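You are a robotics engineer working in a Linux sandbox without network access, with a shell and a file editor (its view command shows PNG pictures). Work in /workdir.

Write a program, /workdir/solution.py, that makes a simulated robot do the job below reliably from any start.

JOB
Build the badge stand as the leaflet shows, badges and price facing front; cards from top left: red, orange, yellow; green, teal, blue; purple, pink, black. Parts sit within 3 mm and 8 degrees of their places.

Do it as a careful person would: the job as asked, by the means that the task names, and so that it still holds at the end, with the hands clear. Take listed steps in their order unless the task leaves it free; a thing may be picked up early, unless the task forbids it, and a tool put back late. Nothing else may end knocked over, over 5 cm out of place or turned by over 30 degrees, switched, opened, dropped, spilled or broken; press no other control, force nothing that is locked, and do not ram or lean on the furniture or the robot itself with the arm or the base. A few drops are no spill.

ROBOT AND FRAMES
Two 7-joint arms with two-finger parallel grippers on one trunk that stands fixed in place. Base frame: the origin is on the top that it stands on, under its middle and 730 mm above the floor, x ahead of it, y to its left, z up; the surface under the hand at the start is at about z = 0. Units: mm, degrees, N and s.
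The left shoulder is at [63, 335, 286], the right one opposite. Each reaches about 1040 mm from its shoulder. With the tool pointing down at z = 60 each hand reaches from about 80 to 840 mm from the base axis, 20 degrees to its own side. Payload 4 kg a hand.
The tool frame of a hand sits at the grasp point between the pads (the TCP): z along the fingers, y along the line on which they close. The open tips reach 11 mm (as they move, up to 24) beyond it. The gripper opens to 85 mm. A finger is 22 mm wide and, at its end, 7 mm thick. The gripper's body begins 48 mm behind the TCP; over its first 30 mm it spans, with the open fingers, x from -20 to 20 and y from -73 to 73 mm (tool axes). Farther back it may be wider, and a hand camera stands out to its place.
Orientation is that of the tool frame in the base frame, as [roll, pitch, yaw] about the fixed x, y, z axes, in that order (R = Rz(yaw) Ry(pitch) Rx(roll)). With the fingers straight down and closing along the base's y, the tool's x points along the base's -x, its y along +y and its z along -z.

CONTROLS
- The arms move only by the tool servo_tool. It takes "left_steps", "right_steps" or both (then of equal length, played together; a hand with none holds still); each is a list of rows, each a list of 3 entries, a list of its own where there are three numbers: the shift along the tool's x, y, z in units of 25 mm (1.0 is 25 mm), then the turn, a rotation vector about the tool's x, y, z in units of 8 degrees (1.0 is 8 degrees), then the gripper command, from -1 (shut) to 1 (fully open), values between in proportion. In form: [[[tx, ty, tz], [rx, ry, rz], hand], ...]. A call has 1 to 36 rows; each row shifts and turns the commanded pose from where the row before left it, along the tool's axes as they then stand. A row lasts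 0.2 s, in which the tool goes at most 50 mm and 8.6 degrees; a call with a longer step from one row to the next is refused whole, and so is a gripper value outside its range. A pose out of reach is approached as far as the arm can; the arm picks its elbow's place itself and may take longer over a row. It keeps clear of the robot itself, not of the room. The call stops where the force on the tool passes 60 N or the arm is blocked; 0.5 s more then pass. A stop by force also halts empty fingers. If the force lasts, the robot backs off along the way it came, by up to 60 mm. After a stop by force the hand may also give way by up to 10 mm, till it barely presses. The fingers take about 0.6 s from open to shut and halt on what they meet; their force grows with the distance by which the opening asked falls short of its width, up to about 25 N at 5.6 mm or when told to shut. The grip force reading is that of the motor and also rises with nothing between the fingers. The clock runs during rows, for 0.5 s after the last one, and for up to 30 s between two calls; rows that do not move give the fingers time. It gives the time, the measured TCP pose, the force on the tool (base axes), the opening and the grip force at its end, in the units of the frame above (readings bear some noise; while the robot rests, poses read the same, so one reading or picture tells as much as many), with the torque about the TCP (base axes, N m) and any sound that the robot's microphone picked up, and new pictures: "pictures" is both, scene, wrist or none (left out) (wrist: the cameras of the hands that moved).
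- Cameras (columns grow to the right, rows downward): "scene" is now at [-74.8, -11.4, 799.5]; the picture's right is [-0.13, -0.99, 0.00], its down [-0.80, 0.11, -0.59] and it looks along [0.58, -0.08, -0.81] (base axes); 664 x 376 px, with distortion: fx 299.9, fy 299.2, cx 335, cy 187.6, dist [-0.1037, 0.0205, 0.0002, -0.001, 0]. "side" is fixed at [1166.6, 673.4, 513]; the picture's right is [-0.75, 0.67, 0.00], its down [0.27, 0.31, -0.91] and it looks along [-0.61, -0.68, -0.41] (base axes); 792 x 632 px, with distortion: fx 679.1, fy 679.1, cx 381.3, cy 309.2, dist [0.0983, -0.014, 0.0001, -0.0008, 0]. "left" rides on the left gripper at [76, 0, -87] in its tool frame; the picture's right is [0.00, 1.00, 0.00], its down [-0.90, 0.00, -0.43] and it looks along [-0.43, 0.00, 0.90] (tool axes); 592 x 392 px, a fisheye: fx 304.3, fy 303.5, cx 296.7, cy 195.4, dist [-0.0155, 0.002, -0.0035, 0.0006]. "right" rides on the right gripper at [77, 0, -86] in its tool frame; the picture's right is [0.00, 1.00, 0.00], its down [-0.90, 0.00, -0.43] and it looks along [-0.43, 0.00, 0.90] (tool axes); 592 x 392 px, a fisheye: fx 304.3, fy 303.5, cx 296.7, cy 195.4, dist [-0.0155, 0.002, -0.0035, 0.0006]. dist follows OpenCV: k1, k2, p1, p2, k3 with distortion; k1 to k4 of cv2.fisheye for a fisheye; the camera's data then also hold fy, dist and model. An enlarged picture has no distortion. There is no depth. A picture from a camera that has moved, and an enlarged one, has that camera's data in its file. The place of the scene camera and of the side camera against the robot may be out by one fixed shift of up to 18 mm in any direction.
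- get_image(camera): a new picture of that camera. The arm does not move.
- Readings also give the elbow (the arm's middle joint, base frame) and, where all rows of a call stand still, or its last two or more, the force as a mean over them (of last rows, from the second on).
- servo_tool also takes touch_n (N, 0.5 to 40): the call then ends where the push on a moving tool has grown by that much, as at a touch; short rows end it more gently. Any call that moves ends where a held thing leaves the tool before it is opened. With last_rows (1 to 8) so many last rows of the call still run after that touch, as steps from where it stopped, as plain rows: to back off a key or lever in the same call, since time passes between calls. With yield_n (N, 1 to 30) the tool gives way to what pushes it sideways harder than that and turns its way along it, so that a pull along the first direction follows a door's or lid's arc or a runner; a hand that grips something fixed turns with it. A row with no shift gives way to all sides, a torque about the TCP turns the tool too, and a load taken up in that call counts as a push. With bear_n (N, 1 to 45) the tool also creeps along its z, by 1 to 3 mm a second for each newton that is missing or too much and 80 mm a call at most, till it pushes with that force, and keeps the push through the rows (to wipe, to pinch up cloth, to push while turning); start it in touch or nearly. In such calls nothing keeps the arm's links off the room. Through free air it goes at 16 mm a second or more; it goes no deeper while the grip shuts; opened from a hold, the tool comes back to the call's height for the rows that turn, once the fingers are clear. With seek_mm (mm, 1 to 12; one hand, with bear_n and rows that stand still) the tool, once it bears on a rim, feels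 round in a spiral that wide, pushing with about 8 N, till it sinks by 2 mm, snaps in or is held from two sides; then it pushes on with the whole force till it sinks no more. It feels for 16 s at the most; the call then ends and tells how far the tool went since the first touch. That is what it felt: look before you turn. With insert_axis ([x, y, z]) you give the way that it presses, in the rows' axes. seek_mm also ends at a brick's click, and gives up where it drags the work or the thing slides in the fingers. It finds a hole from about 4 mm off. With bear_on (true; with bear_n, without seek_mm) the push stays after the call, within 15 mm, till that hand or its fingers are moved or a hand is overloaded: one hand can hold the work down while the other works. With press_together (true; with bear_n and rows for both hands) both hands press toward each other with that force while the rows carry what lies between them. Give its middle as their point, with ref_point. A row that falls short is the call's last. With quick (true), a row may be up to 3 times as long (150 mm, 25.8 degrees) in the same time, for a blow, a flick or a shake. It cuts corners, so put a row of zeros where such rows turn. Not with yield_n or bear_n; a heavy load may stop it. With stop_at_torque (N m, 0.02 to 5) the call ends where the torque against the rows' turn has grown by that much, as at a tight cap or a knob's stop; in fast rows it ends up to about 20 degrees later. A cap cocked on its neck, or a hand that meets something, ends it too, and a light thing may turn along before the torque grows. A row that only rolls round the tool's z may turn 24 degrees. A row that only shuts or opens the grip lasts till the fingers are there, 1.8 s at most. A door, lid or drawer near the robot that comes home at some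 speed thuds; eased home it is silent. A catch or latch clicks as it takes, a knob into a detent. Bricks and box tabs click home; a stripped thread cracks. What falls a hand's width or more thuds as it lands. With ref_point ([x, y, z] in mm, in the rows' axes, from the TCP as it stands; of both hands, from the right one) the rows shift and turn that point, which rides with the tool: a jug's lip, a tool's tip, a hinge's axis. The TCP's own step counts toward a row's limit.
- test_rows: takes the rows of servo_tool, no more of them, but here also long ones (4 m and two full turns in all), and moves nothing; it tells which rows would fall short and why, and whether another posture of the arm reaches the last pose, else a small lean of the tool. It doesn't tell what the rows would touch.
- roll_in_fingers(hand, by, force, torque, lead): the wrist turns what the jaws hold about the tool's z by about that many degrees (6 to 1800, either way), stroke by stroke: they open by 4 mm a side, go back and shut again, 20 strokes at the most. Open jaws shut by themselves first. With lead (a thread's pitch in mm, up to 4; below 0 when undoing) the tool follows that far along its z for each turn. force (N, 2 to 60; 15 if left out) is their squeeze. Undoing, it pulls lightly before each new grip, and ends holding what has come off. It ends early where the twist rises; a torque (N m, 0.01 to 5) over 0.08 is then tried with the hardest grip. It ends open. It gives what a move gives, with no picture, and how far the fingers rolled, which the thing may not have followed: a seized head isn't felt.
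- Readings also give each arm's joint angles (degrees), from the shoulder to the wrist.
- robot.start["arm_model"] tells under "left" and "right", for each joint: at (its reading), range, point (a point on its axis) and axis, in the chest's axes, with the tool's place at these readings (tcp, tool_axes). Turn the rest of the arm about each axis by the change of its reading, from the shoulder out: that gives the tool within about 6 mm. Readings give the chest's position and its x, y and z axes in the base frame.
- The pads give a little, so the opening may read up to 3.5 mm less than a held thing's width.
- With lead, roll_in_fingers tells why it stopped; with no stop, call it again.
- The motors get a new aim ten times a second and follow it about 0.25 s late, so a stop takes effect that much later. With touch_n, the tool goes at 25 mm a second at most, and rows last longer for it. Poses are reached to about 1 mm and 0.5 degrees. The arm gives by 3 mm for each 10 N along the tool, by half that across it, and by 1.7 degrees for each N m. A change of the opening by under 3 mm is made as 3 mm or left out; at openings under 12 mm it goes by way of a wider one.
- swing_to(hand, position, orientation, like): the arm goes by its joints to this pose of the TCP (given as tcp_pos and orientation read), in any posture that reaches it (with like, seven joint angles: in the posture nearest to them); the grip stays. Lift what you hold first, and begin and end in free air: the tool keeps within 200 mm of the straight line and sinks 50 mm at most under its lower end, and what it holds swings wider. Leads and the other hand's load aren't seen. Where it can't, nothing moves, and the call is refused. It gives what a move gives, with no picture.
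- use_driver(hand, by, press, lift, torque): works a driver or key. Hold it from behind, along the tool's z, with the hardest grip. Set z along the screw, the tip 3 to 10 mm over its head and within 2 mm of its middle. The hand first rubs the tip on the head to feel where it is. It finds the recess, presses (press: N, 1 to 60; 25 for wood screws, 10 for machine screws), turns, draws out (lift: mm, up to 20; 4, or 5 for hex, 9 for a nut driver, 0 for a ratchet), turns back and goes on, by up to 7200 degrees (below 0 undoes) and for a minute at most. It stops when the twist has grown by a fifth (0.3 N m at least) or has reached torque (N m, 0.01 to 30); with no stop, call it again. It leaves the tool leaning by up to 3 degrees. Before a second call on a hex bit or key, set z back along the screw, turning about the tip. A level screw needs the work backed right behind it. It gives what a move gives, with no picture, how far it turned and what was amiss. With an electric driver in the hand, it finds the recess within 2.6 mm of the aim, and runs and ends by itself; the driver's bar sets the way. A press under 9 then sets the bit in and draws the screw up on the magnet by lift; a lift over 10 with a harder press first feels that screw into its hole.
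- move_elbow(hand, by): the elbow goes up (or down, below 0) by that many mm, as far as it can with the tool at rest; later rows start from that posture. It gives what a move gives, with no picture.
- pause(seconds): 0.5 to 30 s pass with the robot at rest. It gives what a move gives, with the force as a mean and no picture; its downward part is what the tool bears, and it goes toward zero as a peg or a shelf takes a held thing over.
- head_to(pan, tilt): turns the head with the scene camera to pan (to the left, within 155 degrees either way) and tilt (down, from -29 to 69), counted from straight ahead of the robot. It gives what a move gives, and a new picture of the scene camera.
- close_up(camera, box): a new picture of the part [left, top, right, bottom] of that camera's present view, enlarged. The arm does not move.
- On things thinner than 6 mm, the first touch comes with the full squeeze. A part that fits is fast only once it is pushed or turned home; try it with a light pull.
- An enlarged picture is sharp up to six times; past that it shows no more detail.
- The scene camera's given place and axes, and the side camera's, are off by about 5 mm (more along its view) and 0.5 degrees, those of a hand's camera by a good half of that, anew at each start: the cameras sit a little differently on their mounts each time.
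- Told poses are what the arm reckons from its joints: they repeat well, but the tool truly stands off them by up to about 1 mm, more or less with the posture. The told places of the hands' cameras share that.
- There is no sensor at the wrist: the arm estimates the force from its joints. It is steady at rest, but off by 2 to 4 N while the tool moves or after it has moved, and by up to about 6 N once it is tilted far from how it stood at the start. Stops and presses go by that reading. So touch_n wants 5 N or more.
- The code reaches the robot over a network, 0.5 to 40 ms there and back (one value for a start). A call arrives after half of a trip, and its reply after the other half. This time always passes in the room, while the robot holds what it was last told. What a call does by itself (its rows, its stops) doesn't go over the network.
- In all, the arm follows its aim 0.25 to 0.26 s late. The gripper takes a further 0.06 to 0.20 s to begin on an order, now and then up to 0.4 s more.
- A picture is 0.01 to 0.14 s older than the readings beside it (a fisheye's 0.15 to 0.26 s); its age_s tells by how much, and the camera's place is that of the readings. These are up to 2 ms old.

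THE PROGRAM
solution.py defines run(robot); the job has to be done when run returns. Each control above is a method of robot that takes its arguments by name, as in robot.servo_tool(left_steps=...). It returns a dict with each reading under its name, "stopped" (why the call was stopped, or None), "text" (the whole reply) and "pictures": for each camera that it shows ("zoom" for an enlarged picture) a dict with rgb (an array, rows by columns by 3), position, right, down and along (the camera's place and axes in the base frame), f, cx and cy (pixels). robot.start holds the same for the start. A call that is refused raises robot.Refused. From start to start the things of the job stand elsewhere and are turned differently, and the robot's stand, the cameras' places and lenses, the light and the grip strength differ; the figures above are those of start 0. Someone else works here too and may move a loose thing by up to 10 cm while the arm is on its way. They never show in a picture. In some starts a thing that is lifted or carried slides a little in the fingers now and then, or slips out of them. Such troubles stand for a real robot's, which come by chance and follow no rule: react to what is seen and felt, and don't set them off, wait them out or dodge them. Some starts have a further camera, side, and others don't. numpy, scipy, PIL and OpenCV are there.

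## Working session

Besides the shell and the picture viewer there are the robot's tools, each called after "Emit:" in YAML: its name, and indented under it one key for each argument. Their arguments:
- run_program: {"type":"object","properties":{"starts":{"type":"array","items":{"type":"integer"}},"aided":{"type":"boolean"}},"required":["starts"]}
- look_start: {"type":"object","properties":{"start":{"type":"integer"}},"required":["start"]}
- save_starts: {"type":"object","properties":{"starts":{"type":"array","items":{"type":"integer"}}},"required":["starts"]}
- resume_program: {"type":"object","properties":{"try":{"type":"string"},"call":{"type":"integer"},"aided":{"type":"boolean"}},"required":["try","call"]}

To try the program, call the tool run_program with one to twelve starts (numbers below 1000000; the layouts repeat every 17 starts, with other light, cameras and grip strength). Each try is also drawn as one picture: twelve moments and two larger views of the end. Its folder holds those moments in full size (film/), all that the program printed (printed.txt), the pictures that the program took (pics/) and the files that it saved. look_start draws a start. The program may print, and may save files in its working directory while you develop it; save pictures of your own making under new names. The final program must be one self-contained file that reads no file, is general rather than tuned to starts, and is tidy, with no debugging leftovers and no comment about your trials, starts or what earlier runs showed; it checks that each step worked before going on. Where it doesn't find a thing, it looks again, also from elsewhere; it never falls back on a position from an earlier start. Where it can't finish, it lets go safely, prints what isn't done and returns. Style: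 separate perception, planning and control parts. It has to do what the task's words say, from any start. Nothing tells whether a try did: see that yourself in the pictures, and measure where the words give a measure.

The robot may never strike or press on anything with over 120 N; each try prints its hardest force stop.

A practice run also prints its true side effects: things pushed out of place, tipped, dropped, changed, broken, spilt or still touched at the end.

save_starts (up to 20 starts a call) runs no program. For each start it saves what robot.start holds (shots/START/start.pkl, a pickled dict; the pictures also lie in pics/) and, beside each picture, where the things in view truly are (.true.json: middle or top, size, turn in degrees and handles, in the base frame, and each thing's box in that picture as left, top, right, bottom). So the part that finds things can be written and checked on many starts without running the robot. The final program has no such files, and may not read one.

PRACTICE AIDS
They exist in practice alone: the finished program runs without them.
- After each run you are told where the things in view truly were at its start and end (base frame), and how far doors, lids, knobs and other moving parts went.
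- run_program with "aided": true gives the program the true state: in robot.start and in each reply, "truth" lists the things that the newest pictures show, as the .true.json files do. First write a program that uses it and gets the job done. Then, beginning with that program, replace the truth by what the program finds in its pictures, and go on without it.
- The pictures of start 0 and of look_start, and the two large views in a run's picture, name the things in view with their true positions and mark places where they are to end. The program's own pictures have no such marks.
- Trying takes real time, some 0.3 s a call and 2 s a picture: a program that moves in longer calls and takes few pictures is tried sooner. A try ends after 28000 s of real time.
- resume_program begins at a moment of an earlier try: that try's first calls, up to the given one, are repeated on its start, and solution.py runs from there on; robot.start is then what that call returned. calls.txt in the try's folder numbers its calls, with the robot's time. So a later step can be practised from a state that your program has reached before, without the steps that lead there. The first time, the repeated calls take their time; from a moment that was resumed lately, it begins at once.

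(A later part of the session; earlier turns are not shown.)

```bash
cd /workdir && cat src/f_control.py src/b2_parts.py
```

```text
# ============================================================================
# Control: one arm's motion, grip and camera.
# ============================================================================


class Trouble(Exception):
    """A step did not work."""


class Mislaid(Trouble):
    """A part is not where it was taken to be."""

    def __init__(self, part, why):
        super().__init__(f"the {part.name} {why}")
        self.part = part


class Dropped(Mislaid):
    """A part has slipped out of the fingers."""


class Buried(Mislaid):
    """A part lies in the stand where the hands or the cameras do not get at it."""


class Arm:
    """Drives one arm and remembers what it was last told and what it holds."""

    def __init__(self, robot, side, readings):
        self.robot, self.side, self.readings = robot, side, readings
        self.kin = Kinematics(robot.start, side)
        self.mount = Body("mount", None, np.eye(4))
        self.lens = Picture(robot.start["pictures"][side], self.mount)
        self.sign = 1 if side == "left" else -1
        self.aim = self.pose
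        self.opening = 85.0
        self.load = None
        self.hold = self.grasp = None
        self.held_width = 0.0

    def read(self, name):
        return self.readings[f"{self.side}_{name}"]

    @property
    def pose(self):
        rot = Rotation.from_euler("xyz", self.read("orientation"), degrees=True)
        return pose(rot.as_matrix(), self.read("tcp_pos"))

    @property
    def width(self):
        return min(max(self.read("gripper_width"), 0.0), 85.0)

    def bodies(self, T=None, opening=None):
        """The hand and forearm as they stand, or as they would stand at T."""
        elbow = vec(*self.read("elbow")) if T is None else self.kin.elbow(T)
        T = self.pose if T is None else T
        hand = Body("hand", hand_shape(round(self.width if opening is None else opening)), T)
        return [hand, link_body(self.kin.wrist(T), elbow, 50)]

    def laden(self, T):
        """The hand, the forearm and the load, as they would stand at T."""
        if self.load is None:
            return self.bodies(T, max(self.width, self.opening))
        return self.bodies(T) + [self.load.moved(T @ self.hold)]

    def call(self, action, way=(), **arguments):
        reply = action(**arguments)
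        self.readings.update(reply)
        if reply["stopped"] or "out of reach" in reply["text"]:
            self.aim = self.pose
        self.check_load("left the tool" in (reply["stopped"] or ""), way)
        return reply["stopped"] or ("out of reach" if "out of reach" in reply["text"] else None)

    def check_load(self, gone=False, way=()):
        """Keeps the load's pose up to date.  If it has slipped out, it did so a little way back."""
        if self.load is not None:
            self.load.pose = self.pose @ self.hold
            if gone or self.width < self.held_width / 2:
                part, self.load, self.aim = self.load, None, self.pose
                if way:
                    part.pose = way[max(0, np.argmin([sum(gap(T, self.aim)) for T in way]) - 2)] @ self.hold
                raise Dropped(part, "slipped out of the fingers")

    def follow(self, poses, rest=0, **options):
        """Goes through the poses, one a row, then rests; returns why it stopped early, if it did."""
        grip = float(np.clip(self.opening / 42.5 - 1, -1, 1))
        poses = list(poses) + [poses[-1] if len(poses) else self.aim] * rest
        for first in range(0, len(poses), 36):
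            batch = [self.aim] + poses[first:first + 36]
            steps = [untwist(inv(a) @ b) for a, b in zip(batch, batch[1:])]
            rows = [[(step[:3] / 25).tolist(), (step[3:] / 8).tolist(), grip] for step in steps]
            options[f"{self.side}_steps"] = rows
            stopped = self.call(self.robot.servo_tool, batch, pictures="none", **options)
            distance, angle = gap(batch[-1], self.pose)
            if stopped or distance > 25 or angle > 10:
                self.aim = self.pose
                return stopped or "fell short"
            self.aim = batch[-1]
        return None

    def move(self, waypoints, rest=2, pace=45.0, **options):
        """Runs smoothly through the waypoints."""
        stopped = self.follow(self.kin.rows(self.aim, waypoints, pace), rest, **options)
        if not stopped and rest >= 2:
            self.aim = blend(self.aim, self.pose, 0.4)
        return stopped

    def journey(self, waypoints, rest):
        """A long move; it starts with the elbow up, since the arm lets it wander."""
        if abs(self.read("joint angles")[2]) > 35:
            self.call(self.robot.move_elbow, hand=self.side, by=300)
        return self.move(waypoints, rest)

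    def creep(self, T):
        """Goes to a pose close by; the arm ignores the smallest steps, so it comes in from above."""
        return self.move([raised(T, 3), T], 3, pace=4, touch_n=9)

    def swing(self, T):
        """Rises into the open air and goes to T by the joints, into the elbow-up posture."""
        self.move([self.kin.eased(at_height(self.aim, max(self.aim[2, 3], OPEN_AIR + 30)))], 0)
        angles = Rotation.from_matrix(T[:3, :3]).as_euler("xyz", degrees=True)
        if self.pose[2, 3] > OPEN_AIR:
            with contextlib.suppress(self.robot.Refused):
                self.call(self.robot.swing_to, hand=self.side, position=T[:3, 3].tolist(),
                          orientation=angles.tolist(), like=self.kin.posture(T).tolist())
        self.aim = self.pose

    def grip(self, opening):
        self.opening = opening
        self.follow([], rest=3)

    def clasp(self, width, delicate):
        """Closes on something of that width, and tells whether it is between the fingers."""
        if not delicate:
            self.grip(0)
            return max(width - 3.5, 0.6) < self.width < width + 2
        for short in (1.2, 1.7, 2.2):
            self.grip(width - short)
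            if self.read("finger_force") > 1.4:
                return self.width < width + 2.5
            self.grip(width + 5)
        return False

    def take(self, part, hold):
        """`grasp` is how the part was gripped, `hold` how it was last seen to lie in the hand."""
        self.load, self.hold, self.grasp, self.held_width = part, hold, hold, self.width
        self.check_load()

    def correct(self, hold):
        """Takes in a measured hold; one that is far from the grasp shows that the part has slid."""
        distance, angle = gap(hold @ shift(*self.load.kind.middle), self.grasp @ shift(*self.load.kind.middle))
        self.hold, self.grasp = hold, hold if distance > 3 or angle > 2 else self.grasp

    def view(self, T, screens=()):
        """What the camera would cover with the tool at T."""
        view = copy.copy(self.lens)
        view.stance, view.screens = Body("stance", None, T @ CAMERA_MOUNT), list(screens)
        return view

    def box_around(self, points, margin=8.0):
        """The part of the camera's picture that holds the points."""
        view = self.view(self.pose)
        uv = view.project(points)
        low, high = uv.min(0) - margin, uv.max(0) + margin
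        low, high = np.clip(low, 0, view.size - 41), np.clip(high, 40, view.size - 1)
        return [*low.tolist(), *np.maximum(high, low + 40).tolist()]

    def picture(self, screens, points=None):
        """A wide picture, or a close-up of the points."""
        if points is None:
            data = self.robot.get_image(camera=self.side)["pictures"][self.side]
        else:
            data = self.robot.close_up(camera=self.side, box=self.box_around(points))["pictures"]["zoom"]
        return Picture(data, self.mount, screens)


# ============================================================================
# The kit.  A part's origin is the middle of its foot, x runs along it, z is up,
# and a printed front faces -y.  The base's origin is the middle of its top and
# its x points to the stand's front.
# ============================================================================

MAT_TOP = 9.0
BASE_SIZE = (178.0, 250.0, 20.0)
CHEEK_SLOT = (-9.0, 98.0)
SLATE_SLOT = 76.0
CHEEK_STEPS = ((46.0, 35.0), (0.0, 65.0), (-46.0, 95.0))
CHEEK_NOTCH = (23.5, 6.0)
RAIL_SIZE = (256.0, 22.0, 22.0)
RAIL_NOTCH = (7.0, 5.0)
CARD_PITCH = 62.0
CARD_LEAN = 2.0
STRAIGHTENING = 3.0
POST_HOLE = 114.0
POST_LENGTH = 104.0
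HEADER_HEIGHT = 42.0
CARD_ROWS = (("red", "orange", "yellow"), ("green", "teal", "blue"), ("purple", "pink", "black"))


def base_shape():
    shape = Shape()
    a, b, depth = BASE_SIZE[0] / 2, BASE_SIZE[1] / 2, BASE_SIZE[2]
    shape.plate([(-a, -depth), (a, -depth), (a, 0), (-a, 0)], 2 * b, foot=False)
    shape.solid((-a, -b, -depth), (a, b, 0))
    for side in (-1, 1):
        shape.slot(vec(CHEEK_SLOT[0], side * CHEEK_SLOT[1], 0), X * 70.6, Y * 3.2)
    shape.slot(vec(SLATE_SLOT, 0, 0), X * 1.7, Y * 35.5)
    return shape


def cheek_shape():
    shape = Shape()
    outline, risers = [(-70, 0), (70, 0)], (70, 23, -23, -70)
    for (x, top), front, back in zip(CHEEK_STEPS, risers, risers[1:]):
        near, far, floor = x + CHEEK_NOTCH[0] / 2, x - CHEEK_NOTCH[0] / 2, top - CHEEK_NOTCH[1]
        outline += [(front, top), (near, top), (near, floor), (far, floor), (far, top), (back, top)]
        shape.solid((front, -3, 0), (-70, 3, floor))
        shape.solid((front, -3, 0), (near, 3, top))
        shape.solid((far, -3, 0), (back, 3, top))
    shape.plate(outline, 6.0)
    return shape


def bar_shape(height, notches=()):
    shape = Shape()
    a, b = RAIL_SIZE[0] / 2, RAIL_SIZE[1] / 2
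    half, depth = RAIL_NOTCH[0] / 2, RAIL_NOTCH[1]
    cuts = [corner for x in notches for corner in ((x - half, 0), (x - half, depth), (x + half, depth), (x + half, 0))]
    shape.plate([(-a, 0), *cuts, (a, 0), (a, height), (-a, height)], 2 * b + 0.15)
    shape.solid((-a, -b, 0), (a, b, height))
    return shape


def rail_shape(drilled):
    top = RAIL_SIZE[2]
    shape = bar_shape(top, (-CHEEK_SLOT[1], CHEEK_SLOT[1]))
    for x in (-CARD_PITCH, 0, CARD_PITCH):
        shape.slot(vec(x, 0, top), X * 28.5, Y * 1.1)
    for x in (-POST_HOLE, POST_HOLE) if drilled else ():
        shape.ring(vec(x, 0, top), 6.1, Z, hole=True)
    return shape


def header_shape():
    shape = bar_shape(HEADER_HEIGHT)
    for side in (-1, 1):
        shape.ring(vec(side * POST_HOLE, 0, 0), 6.1, -Z, hole=True)
        for a, b, face, inward in shape.frame(vec(0, side * 11.1, 21), X * 120, Z * 17, side * Y):
            shape.edge(a, b, face, face, dark=inward)
    return shape


def sheet_shape(width, thickness, height):
    shape = Shape()
    a, cut = width / 2, 1.5
    shape.plate([(cut - a, 0), (a - cut, 0), (a, cut), (a, height), (-a, height), (-a, cut)], thickness)
    shape.solid((-a, -thickness / 2, 0), (a, thickness / 2, height))
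    return shape


def card_shape():
    shape = sheet_shape(56.0, 1.5, 70.0)
    for a, b, face, _ in shape.frame(vec(0, -0.9, 35.9), X * 25.25, Z * 23.3, -Y):
        shape.edge(a, b, face, face)
    shape.solid((-18, -7, 26), (18, 0, 46))
    shape.solid((-12, -7, 17), (12, 0, 55))
    return shape


def holder_shape(length, width, height):
    shape = Shape()
    a = length / 2
    shape.plate([(-a, 0), (a, 0), (a, height), (-a, height)], width, foot=False)
    shape.solid((-a, -width / 2, 0), (a, width / 2, height))
    return shape


def leaflet_shape():
    """The board, and the room that its prop takes behind it."""
    shape = Shape()
    shape.plate([(-210, 0), (210, 0), (210, 297), (-210, 297)], 1.0)
    shape.solid((-210, 0, 0), (210, 3, 297))
    shape.solid((-210, 10, 0), (210, 130, 260))
    return shape


class Kind:
    """A sort of part: its shape, the holder it waits in, and how it is gripped and seated.

    pinches  grips from above that leave the foot free: (x, lowest z of the pads, closing axis, width)
    clasps   grips for a part that lies anyhow: (middle, closing axis, width)
    depth    how far it sinks into its place
    turns    the ways round that it fits there
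    heel     how far it is tipped to enter with one corner first
    play     how far it may stray in its place, along and about its axes
    slump    how far it tips forward there once it is let go
    flips    the ways to lie that have the same outline: (axis, angle)
    printed  the band of heights where its front is printed
    cocks    the ways to stand askew in a slot, on one corner
    """

    def __init__(self, name, shape, pinches=(), clasps=(), depth=11.0, turns=(0,), heel=0.0, holder=None,
                 play=(1.0, 1.0, 0.8, 1.5, 0.3, 0.8), slump=0.0, flips=(), printed=None):
        self.name, self.shape, self.pinches, self.clasps = name, shape, pinches, clasps
        self.holder = holder and Kind("holder", holder)
        self.depth, self.turns, self.heel, self.play, self.slump = depth, turns, heel, np.array(play), slump
        self.printed = printed
        self.height = shape.corners[:, 2].max()
        self.middle = Z * self.height / 2
        self.flips = [shift(*self.middle) @ turn(*flip) @ shift(*-self.middle) for flip in ((Z, 0), *flips)]
        self.foot = np.outer((-1, 1), X * (0 if isinstance(shape, Rod) else shape.corners[:, 0].max()))
        self.landmarks = np.vstack([s.landmarks() for s in (shape, holder) if s])
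        self.cocks = [shift(*self.foot[int(angle > 0)] - 0.55 * angle * X) @ turn(Y, angle) @
                      shift(*-self.foot[int(angle > 0)]) for angle in (-9, -4, 4, 9) if holder]


def bar_kind(name, shape, height, lows, depth, rolls):
    places = (0, -20, 20, -45, 45, -66, 66, -76, 76)
    pinches = [(x, low, Y, RAIL_SIZE[1]) for low in lows for x in places]
    clasps = [((x, 0, height / 2), axis, width) for x in (*places, -112, 112)
              for axis, width in ((Y, RAIL_SIZE[1]), (Z, height))]
    return Kind(name, shape, pinches, clasps, depth, (0, 180),
                play=(1.0, 1.0, 0.8, 0.4, 0.15, 0.3), flips=[(X, roll) for roll in rolls])


HALF_TURNS = ((X, 180), (Y, 180), (Z, 180))
BASE = Kind("base", base_shape(), play=(0.9, 0.9, 0.7, 0.06, 0.06, 0.1))
LEAFLET = Kind("leaflet", leaflet_shape())
CHEEK = Kind("cheek", cheek_shape(), [(-40, 62, Y, 6), (-52, 62, Y, 6), (8, 40, Y, 6), (25, 24, Y, 6)],
             [((17, 0, 32.5), Z, 65), ((-10, 0, 32.5), Z, 65), ((-46.5, 0, 79), X, 47), ((36, 0, 17.5), Z, 35),
              ((62, 0, 17.5), Z, 35), *(((x, 0, z), Y, 6) for x, z in ((0, 18), (-52, 18), (52, 18), (-52, 75)))],
             heel=1.9, holder=holder_shape(80, 26.6, 14), play=(1.0, 1.0, 0.8, 0.6, 0.1, 0.2))
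RAIL = bar_kind("plain rail", rail_shape(False), RAIL_SIZE[2], (4, 11), 11.0, (90, 180, 270))
DRILLED = bar_kind("drilled rail", rail_shape(True), RAIL_SIZE[2], (4, 11), 11.0, (90, 180, 270))
HEADER = bar_kind("header", header_shape(), HEADER_HEIGHT, (16, 26), 16.0, (180,))
CARD = Kind("card", card_shape(), [(x, 58.5, Y, 1.5) for x in (0, -15, 15)],
            [((0, -2.6, 36), X, 38), *(((0, 0, z), X, 56) for z in (35, 25, 45, 12, 58)), ((0, -2.6, 36), Z, 38),
             *(((x, 0, z), Y, 1.5) for x, z in ((0, 5), (-22, 6), (22, 6), (-22, 64), (22, 64), (0, 65))),
             *(((x, 0, 35), Z, 70) for x in (-17, 17, 0)), *(((0, 0, z), X, 56) for z in (5, 65))],
            holder=holder_shape(48, 16.3, 10), play=(0.8, 0.6, 0.8, 2.0, 0.3, 0.6), slump=4.0,
            flips=HALF_TURNS, printed=(30, 63))
POST = Kind("dowel", Rod(6.0, POST_LENGTH, 1.2), [(0, 74, Y, 12)],
            [((0, 0, z), apply(turn(Z, roll), Y), 12) for z in sorted(range(7, 100, 5), key=lambda z: abs(z - 40))
             for roll in (0, 13, -13, 25, -25)], 16.0,
            range(0, 360, 45), holder=Rod(14, 18, 0.3), play=(1.0, 1.0, 0.8, 1.0, 1.0, 0.01))
SLATE = Kind("price slate", sheet_shape(70.0, 3.0, 32.0), [(0, 14, X, 70)],
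             [*(((x, 0, 16), Z, 32) for x in (0, -12, 12, -27, 27)), *(((0, 0, z), X, 70) for z in (16, 8, 24)),
              *(((x, 0, 16), Y, 3) for x in (0, -28, 28))], 9.0,
             heel=2.8, holder=holder_shape(48, 15.8, 12), flips=HALF_TURNS, printed=(19.5, 27))
KIT = {HEADER: 1, RAIL: 2, DRILLED: 1, CHEEK: 2, POST: 2, CARD: 9, SLATE: 1}


class Part(Body):
    """A part of the kit, with the holder that it came in, if it has one.

    `anchor` is where it was found or built in; later measurements start from there, so they do not drift.
    A sheet's `colour` is that of its rim as the camera saw it, and its `tint` is the same against white.
    `foiled` lists the tool poses at which it could not be picked up, and `shoved` counts the tries to shift it.
    """

    def __init__(self, kind, at):
        super().__init__(kind.name, kind.shape, at)
        self.kind = kind
        self.holders = [Part(kind.holder, levelled(at))] if kind.holder else []
        self.colour = self.tint = None
        self.anchor = at
        self.foiled = []
        self.shoved = 0

    @property
    def middle(self):
        return apply(self.pose, self.kind.middle)

    @property
    def stands(self):
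        """Whether it stands on its foot in a slot or a hole, where the fingers will set it straight."""
        cocked = abs(self.pose[2, 0]) * self.kind.foot[1, 0] > 2
        return self.kind.holder is not None and tilt_of(self.pose) < 9 and not cocked

    @property
    def gripped(self):
        """The pose that it takes between the fingers, which straighten a standing part by a few degrees."""
        share = STRAIGHTENING / max(tilt_of(self.pose), STRAIGHTENING) if self.stands else 0
        return blend(self.pose, levelled(self.pose), share)


# ============================================================================
# The robot's hand, in its tool frame.
# ============================================================================

CAMERA_MOUNT = shift(76.5, 0, -86.2) @ turn(Z, 90) @ turn(X, -25.5)
PAD_HALF = 11.0


def fingertip(opening):
    """How far the tips reach beyond the grasp point."""
    return 24.5 - 57.15 * (1 - math.sqrt(1 - ((opening / 2 - 6) / 57.15) ** 2))


@functools.lru_cache(maxsize=None)
def hand_shape(opening):
    shape = Shape()
    inner, tip, knuckle = opening / 2, fingertip(opening), 64 + opening * 10 / 85
    heights = [tip - 37, tip - 42, *np.linspace(tip - 47, -70, 7)]
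    outer = [inner + 22, inner + 29, *np.minimum(np.linspace(inner + 37, knuckle + 8, 6), knuckle)]
    within = np.maximum(np.linspace(inner + 1, 4, 8), 4)
    for s in (-1, 1):
        shape.solid((-PAD_HALF, s * inner, tip - 38), (PAD_HALF, s * (inner + 6.6), tip))
        shape.solid((-9, s * inner, tip - 38), (9, s * (inner + 13.5), tip - 6))
        for i, wide in enumerate((14, 14, 14, 20, 20, 20, 20, 20)):
            shape.solid((-wide, s * within[i], heights[i + 1]), (wide, s * outer[i], heights[i]))
    shape.solid((-20, -42, -100), (20, 42, -48))
    shape.solid((-39, -39, -145), (39, 39, -100))
    shape.solid((-47, -47, -355), (47, 47, -145))
    shape.solid((-57, -20, -123), (-30, 20, -82))
    shape.solid((62, -16, -116), (100, 16, -82))
    shape.solid((40, -47, -178), (88, 47, -138))
    return shape


def link_body(a, b, radius):
    half = np.linalg.norm(b - a) / 2
    return Body("arm", block((-half - radius, -radius, -radius), (half, radius, radius)), spanning(a, b))
```

```bash
cd /workdir && cat src/a_geom.py src/b_shape.py src/d_kin.py | head -420
```

```text
"""Builds the badge stand as its leaflet shows.

The hand cameras find each part by fitting its edges to their pictures.  One arm picks a part
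up and carries it to its seat, the other watches from the side, and the part goes in once the
pictures show it right over the seat.  A part that slips is looked for and picked up again.
"""

import collections
import contextlib
import copy
import functools
import itertools
import math

import cv2
import numpy as np
import scipy.fft
from scipy import ndimage
from scipy.linalg import block_diag
from scipy.optimize import linear_sum_assignment
from scipy.spatial.transform import Rotation

# ============================================================================
# Geometry.  A pose is a 4 x 4 matrix; lengths are in mm, angles in degrees.
# ============================================================================

X, Y, Z = np.eye(3)
HANDS = ("left", "right")


def vec(*values):
    return np.array(values, float)


def unit(v):
    v = np.asarray(v, float)
    return v / np.maximum(np.linalg.norm(v, axis=-1, keepdims=True), 1e-12)


def pose(rot=None, at=(0, 0, 0)):
    T = np.eye(4)
    if rot is not None:
        T[:3, :3] = rot
    T[:3, 3] = at
    return T


def shift(x=0.0, y=0.0, z=0.0):
    return pose(at=(x, y, z))


def turn(axis, degrees):
    return pose(Rotation.from_rotvec(np.radians(degrees) * unit(axis)).as_matrix())


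def inv(T):
    return pose(T[:3, :3].T, -T[:3, :3].T @ T[:3, 3])


def apply(T, points):
    return np.asarray(points, float) @ T[:3, :3].T + T[:3, 3]


def rotvec(R):
    return np.degrees(Rotation.from_matrix(R[:3, :3]).as_rotvec())


def twist(step):
    """The small motion (x, y, z, rx, ry, rz) as a pose."""
    return pose(Rotation.from_rotvec(np.radians(step[3:])).as_matrix(), step[:3])


def untwist(T):
    return np.concatenate([T[:3, 3], rotvec(T)])


def gap(A, B):
    """Distance and angle between two poses."""
    d = untwist(inv(A) @ B)
    return np.linalg.norm(d[:3]), np.linalg.norm(d[3:])


def blend(A, B, s):
    return A @ twist(untwist(inv(A) @ B) * s)


def raised(T, by):
    return shift(z=by) @ T


def at_height(T, z):
    return raised(T, z - T[2, 3])


def upright(x, y, z, yaw):
    return shift(x, y, z) @ turn(Z, yaw)


def yaw_of(T):
    return math.degrees(math.atan2(T[1, 0], T[0, 0]))


def tilt_of(T):
    return math.degrees(math.acos(np.clip(T[2, 2], -1, 1)))


def levelled(T):
    return upright(*T[:3, 3], yaw_of(T))


def spanning(a, b):
    """The pose midway between two points, with x from one to the other and z up."""
    along = unit(b - a)
    side = unit(np.cross(Z + 1e-4 * X, along))
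    return pose(np.array([along, side, np.cross(along, side)]).T, (a + b) / 2)


def tool_down(heading, lean=0.0):
    """Fingers down, the hand camera facing `heading`; `lean` swings the fingers that way."""
    return turn(Z, heading) @ turn(Y, -lean) @ pose(np.diag([-1.0, 1.0, -1.0]))


# ============================================================================
# Shapes: the edges that a camera can measure and the boxes that fill the room.
# ============================================================================


class Shape:
    """Edges cut into short probes, each with its two faces, plus the outline's long edges whole, plus solid boxes."""

    PROBE = 6.0
    WIDE = 50.0

    def __init__(self):
        self.rows = []
        self.outline = []
        self.boxes = []
        self.table = None

    def edge(self, a, b, face1, face2, widths=(WIDE, WIDE), dark=(0, 0, 0), trim=0.8):
        """An edge between two faces of the given widths; `dark` points to its darker side."""
        a, b = np.asarray(a, float), np.asarray(b, float)
        length = np.linalg.norm(b - a)
        trim = min(trim / length, 0.25)
        cuts = np.linspace(trim, 1 - trim, max(1, int(length / self.PROBE + 0.37)) + 1)
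        for s, t in zip(cuts, cuts[1:]):
            self.rows.append(np.concatenate([a + s * (b - a), a + t * (b - a), face1, face2, dark, widths]))

    def solid(self, low, high):
        low, high = np.asarray(low, float), np.asarray(high, float)
        self.boxes.append(((low + high) / 2, np.abs(high - low) / 2))

    def plate(self, outline, thickness, foot=True):
        """A plate along x and z; the outline (x, z) runs anticlockwise from the foot's left end."""
        corners = [vec(x, 0, z) for x, z in outline]
        sides = list(zip(corners, corners[1:] + corners[:1]))
        normals = [np.cross(unit(b - a), -Y) for a, b in sides]
        lengths = [np.linalg.norm(b - a) for a, b in sides]
        half = Y * thickness / 2
        for i, (a, b) in enumerate(sides):
            if lengths[i] > 2 and (foot or i > 0):
                for s in (-1, 1):
                    self.edge(a + s * half, b + s * half, normals[i], s * Y, (thickness, self.WIDE))
            if lengths[i] > 10:
                self.outline += [(a + s * half, b + s * half) for s in ((-1, 1) if thickness > 4 else (0,))]
            if normals[i - 1] @ (b - a) < 0 and (foot or i > 1):
                self.edge(a - half, a + half, normals[i - 1], normals[i], (lengths[i - 1], lengths[i]))

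    def frame(self, centre, u, v, face):
        """The four edges of a dark opening, or of a print, with half sides u and v."""
        for side, run in ((u, v), (-u, v), (v, u), (-v, u)):
            yield centre + side - run, centre + side + run, face, -unit(side)

    def slot(self, centre, u, v):
        for a, b, face, inward in self.frame(centre, u, v, Z):
            self.edge(a, b, face, face, dark=inward, trim=0.5)

    def ring(self, centre, radius, face, hole=False, count=12):
        for angle in np.arange(count) * 2 * math.pi / count:
            out = vec(math.cos(angle), math.sin(angle), 0)
            run = np.cross(Z, out) * radius * 0.2
            mid = centre + out * radius * 0.994
            self.edge(mid - run, mid + run, face, face, dark=-out * hole, trim=0)

    def probes(self, eye):
        """Rows of (start, end, face 1, face 2, dark side, face widths) for an eye in this frame."""
        if self.table is None:
            self.table = np.array(self.rows)
        return self.table

    def landmarks(self):
        """The probes that lie the same from wherever they are seen."""
        return self.probes(None)

    def tracing(self):
        """Points all along the outline, and the way that it runs at each."""
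        samples = [(point, unit(b - a)) for a, b in self.outline
                   for point in np.linspace(a, b, 2 + int(np.linalg.norm(b - a) / 14))]
        return tuple(np.array(column) for column in zip(*samples))

    def solids(self):
        return np.array([box[0] for box in self.boxes]), np.array([box[1] for box in self.boxes])

    def corners(self):
        signs = np.array(list(itertools.product((-1, 1), repeat=3)))
        return np.vstack([centre + signs * half for centre, half in self.boxes])

    def ball(self):
        low, high = self.corners.min(0), self.corners.max(0)
        return (low + high) / 2, np.linalg.norm(high - low) / 2


class Rod(Shape):
    """A chamfered round post, whose outline depends on where it is seen from."""

    def __init__(self, radius, length, chamfer):
        super().__init__()
        self.radius, self.length, self.chamfer = radius, length, chamfer
        self.solid((-radius, -radius, 0), (radius, radius, length))
        self.outline = [apply(turn(Z, angle), [(radius, 0, 0), (radius, 0, length)]) for angle in range(0, 360, 60)]

    def probes(self, eye):
        seen = Shape()
        near = unit(vec(eye[0], eye[1], 0))
        side = np.cross(Z, near)
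        grazing = self.radius / max(math.hypot(eye[0], eye[1]), self.radius * 1.01)
        for s in (-1, 1):
            out = self.radius * (grazing * near + s * math.sqrt(1 - grazing ** 2) * side)
            seen.edge(out + Z * 2 * self.chamfer, out + Z * (self.length - 2 * self.chamfer), near, near)
        for end, outward in ((Z * self.length, Z), (Z * 0, -Z)):
            facing = unit(eye - end) @ outward
            if facing > 0.15:
                seen.ring(end, self.radius - self.chamfer, outward)
                continue
            for angle in np.radians([-50, -25, 0, 25, 50]):
                out = math.cos(angle) * near + math.sin(angle) * side
                mid = end + out * self.radius - self.chamfer * (outward if facing < -0.7 else out)
                run = np.cross(Z, out) * 0.8
                seen.edge(mid - run, mid + run, out, out, trim=0)
        return seen.probes(eye)

    def landmarks(self):
        top = Shape()
        top.ring(Z * self.length, self.radius - self.chamfer / 2, Z)
        return top.landmarks()


class Body:
    """A thing with a shape and a believed pose."""

    def __init__(self, name, shape, at):
        self.name, self.shape, self.pose = name, shape, at

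    def moved(self, to):
        return Body(self.name, self.shape, to)

    def corners(self):
        return apply(self.pose, self.shape.corners)

    def bounds(self):
        corners = self.corners()
        return corners.min(0), corners.max(0)

    def covers(self, points, inset=0.0):
        """Which points lie over the body, if it is a single level block."""
        return (np.abs(apply(inv(self.pose), points)[..., :2]) <= self.shape.corners[:, :2].max(0) - inset).all(-1)


def separation(a, b):
    """A lower bound of the distance between two bodies; negative where they overlap."""
    T = inv(a.pose) @ b.pose
    R = T[:3, :3]
    crossed = np.cross(np.eye(3)[:, None], R.T[None]).reshape(9, 3)
    axes = np.vstack([np.eye(3), R.T, unit(crossed[np.linalg.norm(crossed, axis=1) > 0.05])])
    (ca, ha), (cb, hb) = a.shape.solids, b.shape.solids
    apart = np.abs((ca @ axes.T)[:, None] - (apply(T, cb) @ axes.T)[None])
    return (apart - (ha @ np.abs(axes.T))[:, None] - (hb @ np.abs(axes @ R).T)[None]).max(-1).min()


def clearance(movers, obstacles, enough=40.0):
    """The least separation between the two groups, or `enough` if they are at least that far apart."""
    least = enough
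    for a in movers:
        low, high = a.bounds()
        for b in obstacles:
            other_low, other_high = b.bounds()
            if max((low - other_high).max(), (other_low - high).max()) < least:
                least = min(least, separation(a, b))
    return least


def block(low, high):
    shape = Shape()
    shape.solid(low, high)
    return shape


# ============================================================================
# Planning: postures, paths, grips and viewpoints.
# ============================================================================

LIFT = 22.0
STAND_OFF = 90.0
OPEN_AIR = 310.0
HIGH_HOVER = 12.0
LOW_HOVER = 4.0
FIRM_DOUBT = (0.8, 0.4, 0.8, 0.3, 0.6, 0.3)
HOLD_DOUBT = (2.0, 0.5, 2.0, 0.4, 2.0, 0.4)
STANDING_DOUBT = (1.5, 1.5, 0.8, 1.5, 0.1, 1.0)
LYING_DOUBT = (2.0, 2.0, 0.8, 0.3, 0.3, 0.6)
SLID_DOUBT = (3.0, 0.6, 3.0, 0.5, 5.0, 0.5)
JAW_ROOM = (7.5, 5.5, 4.0)
BITE_RISKS = {12: 0, 8: 0, 5.5: 0.1, 4: 0.3, 3: 0.6, 2: 2.0, 1: 3.0}
FRESHLY_SEATED = (2.5, 6.0)
STILL_SEATED = (3.0, 8.0)
# Furniture may stand on either side of the table, so the hands go out there only well above its top.
SURROUNDINGS = [Body("furniture", block((-200, side * 450, -730), (1200, side * 1200, 170)), np.eye(4))
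                for side in (-1, 1)]


class Kinematics:
    """One arm's reach, and its joint angles when the elbow stands over the line from shoulder to wrist."""

    def __init__(self, start, hand):
        model = start["arm_model"][hand]
        chest = pose(np.array(start["chest axes"], float).T, start["chest position"])
        points = apply(chest, [*model["point"], model["tcp"]])
        self.shoulder, elbow, wrist, tip = points[1::2]
        self.upper = np.linalg.norm(elbow - self.shoulder)
        self.span = self.upper + np.linalg.norm(wrist - elbow)
        self.wrist_back = np.linalg.norm(tip - wrist)
        self.spin_sign = np.sign(np.dot(model["axis"][6], tip - wrist))
        self.signs = vec(np.sign(model["axis"][0][2]), 1, 1, 1, self.spin_sign, 1, self.spin_sign)

    def wrist(self, T):
        return T[:3, 3] - self.wrist_back * T[:3, 2]

    def slack(self, T):
        """How much farther the arm could stretch."""
        return self.span - np.linalg.norm(self.wrist(T) - self.shoulder)

    def elbow(self, T):
        line = self.wrist(T) - self.shoulder
        length = min(np.linalg.norm(line), self.span)
        along = (length ** 2 + self.upper ** 2 - (self.span - self.upper) ** 2) / (2 * length)
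        up = unit(np.cross(np.cross(line, Z), line))
        return self.shoulder + along * unit(line) + math.sqrt(max(self.upper ** 2 - along ** 2, 0)) * up

    def eased(self, T, slack=15.0):
        """T, with the wrist swung about the fingers toward the shoulder as far as it takes to reach it."""
        for _ in range(45):
            if self.slack(T) >= slack:
                break
            T = pose(turn(np.cross(-T[:3, 2], self.shoulder - T[:3, 3]), 1)[:3, :3] @ T[:3, :3], T[:3, 3])
        return T

    def posture(self, T):
        wrist, elbow = self.wrist(T), self.elbow(T)
        bearing = math.degrees(math.atan2(wrist[1] - self.shoulder[1], wrist[0] - self.shoulder[0]))
        links = apply(turn(Z, -bearing), [elbow - self.shoulder, wrist - elbow])
        upper, fore = np.degrees(np.arctan2(links[:, 0], links[:, 2]))
        R = turn(Y, -fore) @ turn(Z, -bearing) @ T
        hand = np.degrees(np.arctan2([R[1, 2], math.hypot(*R[:2, 2]), -R[2, 1]], [R[0, 2], R[2, 2], R[2, 0]]))
        return self.signs * vec(bearing, upper, 0, (fore - upper) % 360, *hand)

    def ease(self, T):
        """A measure, in degrees, of how far the joints are from their ends, a straight wrist and an upright arm."""
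        _, lift, _, bend, roll, flex, spin = self.posture(T)
        return min(2 * min(lift, flex - 14, 117 - flex), 145 - bend, 135 - abs(roll), (175 - abs(spin)) / 2)

    def reaches(self, T, slack=8.0, ease=17.0):
        """Whether T can be held with room to spare."""
        return self.slack(T) >= slack and self.ease(T) >= ease and \
            clearance([Body("hand", hand_shape(85), T)], SURROUNDINGS, 2) >= 2

    def line(self, A, B):
        """The way from A to B as a function of 0 to 1, turning the wrist the way its joint allows."""
        spin = self.spin_sign * (self.posture(B)[6] - self.posture(A)[6]) if gap(A, B)[1] > 30 else 0.0
        step = untwist(inv(A) @ B @ turn(Z, -spin))
        whirl = np.linalg.norm(step[3:] + spin * Z) + 0.2 * min(np.linalg.norm(step[3:]), abs(spin))
        return (lambda s: A @ twist(step * s) @ turn(Z, spin * s)), np.linalg.norm(step[:3]), whirl

    def rows(self, start, waypoints, pace):
        """Poses one row apart through the waypoints, starting and ending each stretch gently."""
        poses = []
        for A, B in zip([start] + waypoints, waypoints):
            way, length, whirl = self.line(A, B)
            effort = max(length / pace, whirl / 7.5)
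            speeds = np.ones(max(1, math.ceil(effort)))
            if length > 30 and pace > 20 or whirl > 12:
                speeds = np.concatenate([[0.4], np.ones(max(1, math.ceil(effort - 0.7))), [0.3]])
            poses += [way(s) for s in np.cumsum(speeds) / speeds.sum()]
        return poses


def look_pose(target, distance, heading, dip, above=8.0):
    """The tool pose whose camera sees the target from that far, `dip` below level and `above` its middle."""
    T = tool_down(heading, 90 - dip - 25.5 + above)
    sight = apply(turn(Z, heading) @ turn(Y, dip), X)
    return shift(*(np.asarray(target, float) - distance * sight - T[:3, :3] @ CAMERA_MOUNT[:3, 3])) @ T
```

```bash
cd /workdir && cat dev/trace.py dev/drops.py dev/snap.py dev/rec.py dev/tr.sh dev/ed.py; ls runs | tail -40; ls runs/033_start95 | head -40
```

```text
import time as _time, pickle as _pickle, traceback as _tb
np.set_printoptions(suppress=True,precision=2,linewidth=250)
_log=open('trace.txt','w');_n=[0];_calls=[0];_b=[None]
def _say(*a):
    print(f'[{_calls[0]} t={_b[0].arms[0].readings["t"]:.0f}]' if _b[0] else '',*a,file=_log,flush=True)
def _overlay(pic,fit):
    im=np.clip((pic.rgb[...,::-1]/255.)**.8*255,0,255).astype(np.uint8).copy()
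    for p in fit.sets:
        if p.picture is not pic: continue
        for a,c,mt in zip(*pic_ends(p),p.match):
            m=(a+c)/2;a=m+(a-m)*.4;c=m+(c-m)*.4
            cv2.line(im,tuple(int(v) for v in a*16),tuple(int(v) for v in c*16),(255,0,255) if mt>.3 else (255,255,0),1,cv2.LINE_AA,4)
    return np.pad(im,((0,592-im.shape[0]),(0,0),(0,0)))
def pic_ends(p): return p.ends
def _slim(d): return dict(d,rgb=None,jpg=cv2.imencode('.jpg',np.asarray(d['rgb']),[1,96])[1])
def _kn(b): return next((k.name for k in (*KIT,BASE) if k.shape is b.shape),b.name)
_F=Fit.__init__
def _finit(self,pictures,bodies,free,others=(),starts=24):
    quiet=len({id(p.stance) for p in pictures})>4 or starts==12
    if not quiet:
        before={b:b.pose.copy() for b in free}
        st=dict(pics=[dict(data=_slim(p.data),stance=p.stance.pose.copy(),mount=p.mount.pose.copy(),screens=[(s.shape.boxes,s.pose) for s in p.screens]) for p in pictures],
                bodies=[(_kn(b),b.pose.copy(),free.get(b)) for b in bodies],stances=[free.get(p.stance) for p in pictures],
                others=[(getattr(b,'kind',b).name,b.pose.copy(),b.shape.boxes) for b in others if b not in bodies])
    _F(self,pictures,bodies,free,others,starts)
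    if quiet: return
    _n[0]+=1
    _pickle.dump(st,open(f'f{_n[0]:03d}.pkl','wb'))
    cv2.imwrite(f'f{_n[0]:03d}.jpg',np.hstack([_overlay(p,self) for p in pictures]),[1,85])
    _say(f'  fit{_n[0]}',' | '.join(f'{b.name[:6]} s={self.support(b):.2f}/{self.shown(b)} x={self.support(b,X):.2f} z={self.support(b,Z):.2f}'+f' m={self.merit(b):.0f}'+(f' d={untwist(inv(before[b])@b.pose)}' if b in before and i==0 else '') for i,b in enumerate(bodies)),
         *[f'st={untwist(inv(before[p.stance])@p.stance.pose)[:3]}' for p in {id(p.stance):p for p in pictures}.values() if p.stance in before])
Fit.__init__=_finit
_P=Picture.__init__
def _pinit(self,data,mount=None,screens=()):
    _P(self,data,mount,screens);self.data=data
    if _b[0]: _calls[0]+=1
Picture.__init__=_pinit
_C=Arm.call
def _call(self,action,*a,**k):
    _calls[0]+=1;r=_C(self,action,*a,**k)
    if 'by' in k or 'like' in k: _say('  ELBOW' if 'by' in k else '  SWING',self.side,np.array(self.read('joint angles')).round(0),self.kin.posture(self.pose).round(0))
    if r: _say('  call',self.side,'stop:',r and r[:60],'pos',self.pose[:3,3],'F',np.array(self.read('ft_force')),'w',self.read('gripper_width'))
    t=self.readings.get('text','')
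    for l in t.splitlines():
        if any(w in l.lower() for w in('sound','heard','thud','click','short','microphone')): _say('  text:',l[:200])
    return r
Arm.call=_call
def _wrap(cls,name,post=None,pre=None):
    f=getattr(cls,name)
    def w(self,*a,**k):
        if pre: pre(self,*a,**k)
        try: r=f(self,*a,**k)
        except Trouble as e:
            _say('TROUBLE in',name,type(e).__name__,e);raise
        if post: post(self,r,*a,**k)
        return r
    setattr(cls,name,w)
_wrap(Builder,'__init__',lambda s,r,*a:_b.__setitem__(0,s))
_wrap(Builder,'survey',lambda s,r:_say('SURVEY',[untwist(a.mount.pose) for a in s.arms],s.scene.base.pose[:3,3],' '.join(f'{p.name}({p.pose[0,3]:.0f},{p.pose[1,3]:.0f},{p.pose[2,3]:.0f},{yaw_of(p.pose):.0f})' for p in s.scene.parts)))
_cur=[None]
def _ix(s,seat): return s.seats.index(seat) if seat in s.seats else -1-s.scene.parts.index(seat.owner)
_wrap(Builder,'fetch',pre=lambda s,seat:_cur.__setitem__(0,seat));_wrap(Builder,'dig_out',pre=lambda s,p:_say('DIG',p.name),post=lambda s,r,p:_say('DUG',p.name))
_wrap(Builder,'fill',pre=lambda s,seat:seat.part or (_snapshot(s,f'seat{_ix(s,seat):02d}_{_calls[0]}'),_say('SEAT' if seat in s.seats else 'HOME',seat.name)),post=lambda s,r,seat:_say('DONE',seat.name,untwist(inv(seat.rest())@seat.part.pose) if seat.part else None,_true_near(seat.part) if seat.part else ''))
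_wrap(Builder,'pick',pre=lambda s,g,*a:_say(' pick',g.arm.side,g.part.pose[:3,3],'tool',g.tool[:3,3],'lean',round(180-tilt_of(g.at(g.part.gripped))),'w',g.width,'open',g.opening),
      post=lambda s,r,g,*a:_say('  held w',g.arm.read('gripper_width'),'f',g.arm.read('finger_force'),'J',np.array(g.arm.read('joint angles')).round(0)))
_M=measure
def measure(pictures,part,carriers,guesses,scene):
    r=_M(pictures,part,carriers,guesses,scene)
    seat=_cur[0] if _cur[0] and _cur[0].suits(part) and all(_cur[0].carriers()) else None
    _say('   err',r,len(pictures),untwist(inv(seat.goal(0))@part.pose) if seat else part.pose[:3,3]);return r
_wrap(Builder,'press_home',lambda s,r,a,seat,n:_say('  pressed',n,r,untwist(inv(seat.goal(0))@a.load.pose) if a.load else None,'F',np.array(a.read('ft_force'))))
_wrap(Builder,'reach',lambda s,r,a,*g,**k:r is None and _say('  NOREACH',a.side,len(g)))
_wrap(Builder,'review',pre=lambda s:_say(' REVIEW'),post=lambda s,r:_say(' REVIEWED',r));_wrap(Builder,'sits',lambda s,r,p,seat,pics:(not r or len(pics)>4) and _say('  SITS',r,seat.name,untwist(inv(seat.rest())@p.pose)))
_wrap(Builder,'shove',pre=lambda s,p:_say(' SHOVE',p.name))
_wrap(Builder,'install');_wrap(Builder,'set_down',pre=lambda s,*a:_say(' SETDOWN'))
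_wrap(Builder,'rescue',pre=lambda s,*a:_say(' RESCUE'));_wrap(Builder,'show',lambda s,r,g:_say('  shown',g.part.pose[:3,2],'hold',untwist(g.arm.hold@g.tool)))
_wrap(Builder,'hand_over',lambda s,r,g,t:_say('  HANDED',r,t.arm.side,t.tool[:3,3],t.tool[:3,2],'w',t.arm.width,'F',np.array(t.arm.read('ft_force'))))
_wrap(Arm,'clasp',lambda s,r,w,d:(d or not r) and _say('  clasp',r,w,s.width,s.read('finger_force')))
_L=plausible
def plausible(pictures,part,guesses,scene):
    _tr.clear();r=_L(pictures,part,guesses,scene);_say('   plausible',len(pictures),*[(round(t.merit),round(float(t.grade),2),apply(t.poses[0],part.kind.middle).round().tolist()) for t in r[:3]],*_tr[:12]);return r
_tr=[];_TP=try_pose
def try_pose(*a):
    r=_TP(*a);_tr.append(f'{r.merit:.0f}/{r.grade:.2f}');return r
_wrap(Scene,'confirm',lambda s,r,p,pics:_say('  wayup',r,p.middle,'y',p.pose[:3,1],'z',p.pose[:3,2]),lambda S,p,pics:_pickle.dump(dict(scene=_state(S),part=S.parts.index(p),pics=_pics(pics),truth=dict(_truth.get('all',{}))),open(f'way{_calls[0]}.pkl','wb')))
_wrap(Builder,'find_again',pre=lambda s,p,seat,**k:(_snapshot(s,f'lost{_calls[0]}',(s.scene.parts.index(p),_ix(s,seat))),_say(' LOOKING for',p.name,p.pose[:3,3],f'lost{_calls[0]}')),post=lambda s,r,p,seat,**k:_say(' FOUND' if r else ' UNSEEN',p.name,p.middle,'x',p.pose[:3,0],'z',p.pose[:3,2],_true_near(p)))
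def _pics(pics): return [dict(data=p.data,stance=p.stance.pose.copy(),mount=p.mount.pose.copy(),screens=[(x.shape.boxes,x.pose) for x in p.screens]) for p in pics]
def _state(S): return dict(base=S.base.pose,mat=(S.mat.shape.boxes,S.mat.pose),fixtures=[f.pose for f in S.fixtures],
        parts=[(p.kind.name,p.name,p.pose,[h.pose for h in p.holders],p.tint,p.anchor) for p in S.parts],colours=[p.colour for p in S.parts])
def _scene(st):
    K={k.name:k for k in KIT};S=Scene.__new__(Scene);S.base=Part(BASE,st['base']);S.mistaken=[];S.parts=[];S.missing=set()
    sh=Shape();sh.boxes=st['mat'][0];S.mat=Body('mat',sh,st['mat'][1]);S.ground=[S.mat,Body('table',block((-200,-1000,-40),(1200,1000,0)),np.eye(4))]
    S.fixtures=[Part(LEAFLET,T) for T in st['fixtures']]
    for k,n,T,hs,tint,por in st['parts']:
        p=Part(K[k],T);p.name,p.tint,p.anchor=n,tint,T if por is None else por;p.colour=None if tint is None else tint*vec(185,170,145)
        for h,H in zip(p.holders,hs): h.pose=H
        S.parts.append(p)
    for p,c in zip(S.parts,st.get('colours',())): p.colour=c
    return S
def _snapshot(s,name,lost=None):
    r=s.arms[0].robot
    _pickle.dump(dict(scene=_state(s.scene),call=_calls[0],lost=lost,homes=[h.goal() for h in s.homes.values()],seats=[s.scene.parts.index(x.part) if x.part else None for x in s.seats],
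        arms=[(a.aim,a.opening,a.mount.pose) for a in s.arms],readings={k:v for k,v in s.arms[0].readings.items() if k not in('pictures','truth')},
        start={k:(v if k!='pictures' else {c:v[c] for c in HANDS}) for k,v in r.start.items() if k!='truth'}),open(name+'.pkl','wb'))
def _restore(robot,st):
    class R:
        start=st['start'];Refused=getattr(robot,'Refused',None)
        def __getattr__(s,n): return getattr(robot,n)
    b=Builder(R());b.arms[0].readings.update(st['readings']);b.scene=_scene(st['scene']);b.steps=leaflet_steps(b.scene.base);_calls[0]=st['call']
    for x,i in zip(b.seats,st['seats']): x.part=None if i is None else b.scene.parts[i]
    for a,(aim,op,m) in zip(b.arms,st['arms']): a.aim,a.opening,a.mount.pose=aim,op,m
    for p,T in zip(b.scene.parts,st.get('homes') or [p.pose for p in b.scene.parts]):
        at,p.pose=p.pose,T;b.homes[p]=Home(p);p.pose=at
    return b
def _dump_recover(S,p,pics,usual,region):
    _pickle.dump(dict(scene=_state(S),part=S.parts.index(p),pics=_pics(pics),usual=usual,region=region,truth=dict(_truth.get('all',{}))),open(f'rec{_calls[0]}.pkl','wb'))
_wrap(Scene,'suspects',None,_dump_recover)
_truth={}
def _dump_search(s,pics):
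    _pickle.dump(dict(base=s.base.pose,pics=[dict(data=p.data,stance=p.stance.pose.copy(),mount=p.mount.pose.copy(),screens=[(x.shape.boxes,x.pose) for x in p.screens]) for p in pics]),open('search.pkl','wb'))
_wrap(Scene,'search',lambda s,r,pics:_say('SEARCH lacking',s.lacking(),len(pics)),_dump_search)
_wrap(Scene,'inspect',lambda s,r,p,pic:_say('   inspect',p.name,p.pose[:2,3],round(yaw_of(p.pose)),p.tint,'' if p in s.parts else 'MISTAKEN'))
class _Spy:
    def __init__(s,r): s.r=r;s.start=r.start;s.Refused=r.Refused
    def __getattr__(s,n):
        f=getattr(s.r,n)
        def g(**k):
            out=f(**k);_truth['now']=out.get('truth') or _truth.get('now')
            if n in('close_up','get_image'):
                for t in out.get('truth') or []: _truth.setdefault('all',{})[t['name']]=t
            return out
        return g
def _true_near(p):
    c=p.corners().mean(0);ts=_truth.get('now') or []
    if isinstance(ts,dict): ts=[t for v in ts.values() for t in (v['things'] if isinstance(v,dict) else v)]
    ts=[t for t in ts if 'centre' in t]
    if not ts: return ''
    t=min(ts,key=lambda t:np.linalg.norm(c-t['centre']));return f"TRUE {t['name']} {t['centre']} yaw {t['yaw']} tilt {t['tilt']} z {t.get('foot_top_z')}"
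_run=run
def run(robot):
    t=_time.time()
    try: _run(_Spy(robot))
    except Exception: _say(_tb.format_exc());print(_tb.format_exc()[-600:])
    _say('END real',round(_time.time()-t),'cpu',round(_time.process_time()))


# dev only: open the fingers on purpose somewhere on the way, to practise the recovery
_rng=np.random.default_rng(int(abs(np.sum(np.array(range(1,4))))) )
_dropped={}
_IN=Builder.install
def _install(self,grip,seat):
    global _rng
    if not _dropped: _rng=np.random.default_rng(int(self.arms[0].robot.start['pictures']['left']['rgb'].sum())%100000);_dropped[0]=1
    arm=grip.arm
    if seat.name not in _dropped and _rng.random()<DROP_P.get(seat.kind.name,0):
        _dropped[seat.name]=1
        moves=passage(arm,self.other(arm),seat.goal(HIGH_HOVER)@inv(arm.hold),self.obstacles())
        if moves:
            for m,path in moves[:-1]: m.journey(path,2)
            rows=arm.kin.rows(arm.aim,moves[-1][1],45.)
            k=int(_rng.integers(1,len(rows)));arm.follow(rows[:k],0)
            part,arm.load=arm.load,None;_say(' DROP',part.name,part.middle)
            arm.opening=min(85,grip.width+25);arm.follow(rows[k:k+2],4)
            raise Dropped(part,'was dropped for practice')
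    return _IN(self,grip,seat)
Builder.install=_install
DROP_P={'cheek':.25,'plain rail':.25,'drilled rail':.25,'card':.18,'dowel':.3,'header':.4,'price slate':.4}
_RL=Builder.release;_leant=[]
def _release(self,arm,opening):
    part=arm.load
    if part.kind is CARD and not _leant and _rng.random()<LEAN_P and part.stands and part.pose[2,3]>45:
        _leant.append(1);_say(' LEANBACK',part.name)
        arm.move([raised(part.pose,0.5)@turn(X,-9)@inv(arm.hold)],2,pace=4,touch_n=8)
    return _RL(self,arm,opening)
Builder.release=_release
LEAN_P=.04
import sys,time;sys.path.insert(0,'/workdir/dev');from rec import *
def builder(f):
    st=pickle.load(open('/workdir/runs/'+f+'.pkl','rb'))
    class R: start=st['start']
    B=Builder(R());B.arms[0].readings.update(st['readings']);B.scene=scene_of(st['scene']);B.steps=leaflet_steps(B.scene.base)
    for p,q in zip(B.scene.parts,st['scene']['parts']): p.anchor=q[5]
    for x,i in zip(B.seats,st['seats']): x.part=None if i is None else B.scene.parts[i]
    for a,(aim,op,m) in zip(B.arms,st['arms']): a.aim,a.opening,a.mount.pose=aim,op,m
    for p,T in zip(B.scene.parts,st.get('homes') or [p.pose for p in B.scene.parts]):
        at,p.pose=p.pose,T;B.homes[p]=Home(p);p.pose=at
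    return B,st
import pickle,sys,glob,numpy as np
sys.path.insert(0,'/workdir/dev');from refit import *
def scene_of(st):
    K={k.name:k for k in KIT};S=Scene.__new__(Scene);S.base=Part(BASE,st['base']);S.mistaken=[];S.parts=[];S.missing=set()
    S.mat=boxed('mat',*st['mat']);S.ground=[S.mat,Body('table',block((-200,-1000,-40),(1200,1000,0)),np.eye(4))]
    S.fixtures=[Part(LEAFLET,T) for T in st['fixtures']]
    for k,n,T,hs,tint,por in st['parts']:
        p=Part(K[k],T);p.name,p.tint=n,tint;p.colour=None if tint is None else tint*vec(185,170,145)
        for h,H in zip(p.holders,hs): h.pose=H
        S.parts.append(p)
    for p,c in zip(S.parts,st.get('colours',())): p.colour=c
    return S
def load_rec(f):
    st=pickle.load(open(f,'rb'));S=scene_of(st['scene']);pics=[]
    for p in st['pics']:
        q=Picture(p['data'],Body('m',None,p['mount']),[boxed('screen',b,T) for b,T in p['screens']]);q.stance.pose=p['stance'];pics.append(q)
    return S,S.parts[st['part']],pics,st
def recs(run): return sorted(glob.glob(f'/workdir/runs/{run}/rec*.pkl'),key=lambda f:int(f.split('rec')[-1][:-4]))
#!/bin/bash
# tr.sh run from to
awk -v a="$2" -v b="$3" '{n=$1; gsub(/\[/,"",n); if (n+0>=a && n+0<=b) print}' /workdir/runs/$1/trace.txt | cut -c1-${4:-230}
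def sub(path, old, new, count=1):
    s=open(path).read()
    assert s.count(old)>=1, (path, old[:60])
    assert count!=1 or s.count(old)==1, ('multiple', path, old[:60])
    open(path,'w').write(s.replace(old,new))
def between(path, start, end, new):
    s=open(path).read()
    i=s.index(start); j=s.index(end,i+1) if end else len(s)
    open(path,'w').write(s[:i]+new+s[j:])
024_start61
025_start61
026_start61
028_start61
029_start64
029_start65
029_start66
029_start67
029_start68
029_start69
030_start70
030_start71
030_start72
031_start73
031_start74
031_start83
032_start75
032_start76
032_start77
032_start78
032_start79
032_start80
032_start81
032_start82
032_start84
032_start85
032_start86
032_start87
033_start88
033_start89
033_start90
033_start91
033_start92
033_start93
033_start94
033_start95
033_start96
033_start97
033_start98
033_start99
calls.txt
f001.jpg
f001.pkl
f002.jpg
f002.pkl
f003.jpg
f003.pkl
f004.jpg
f004.pkl
f005.jpg
f005.pkl
f006.jpg
f006.pkl
f007.jpg
f007.pkl
f008.jpg
f008.pkl
f009.jpg
f009.pkl
f010.jpg
f010.pkl
f011.jpg
f011.pkl
f012.jpg
f012.pkl
f013.jpg
f013.pkl
f014.jpg
f014.pkl
f015.jpg
f015.pkl
f016.jpg
f016.pkl
f017.jpg
f017.pkl
f018.jpg
f018.pkl
f019.jpg
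f019.pkl
f020.jpg
```

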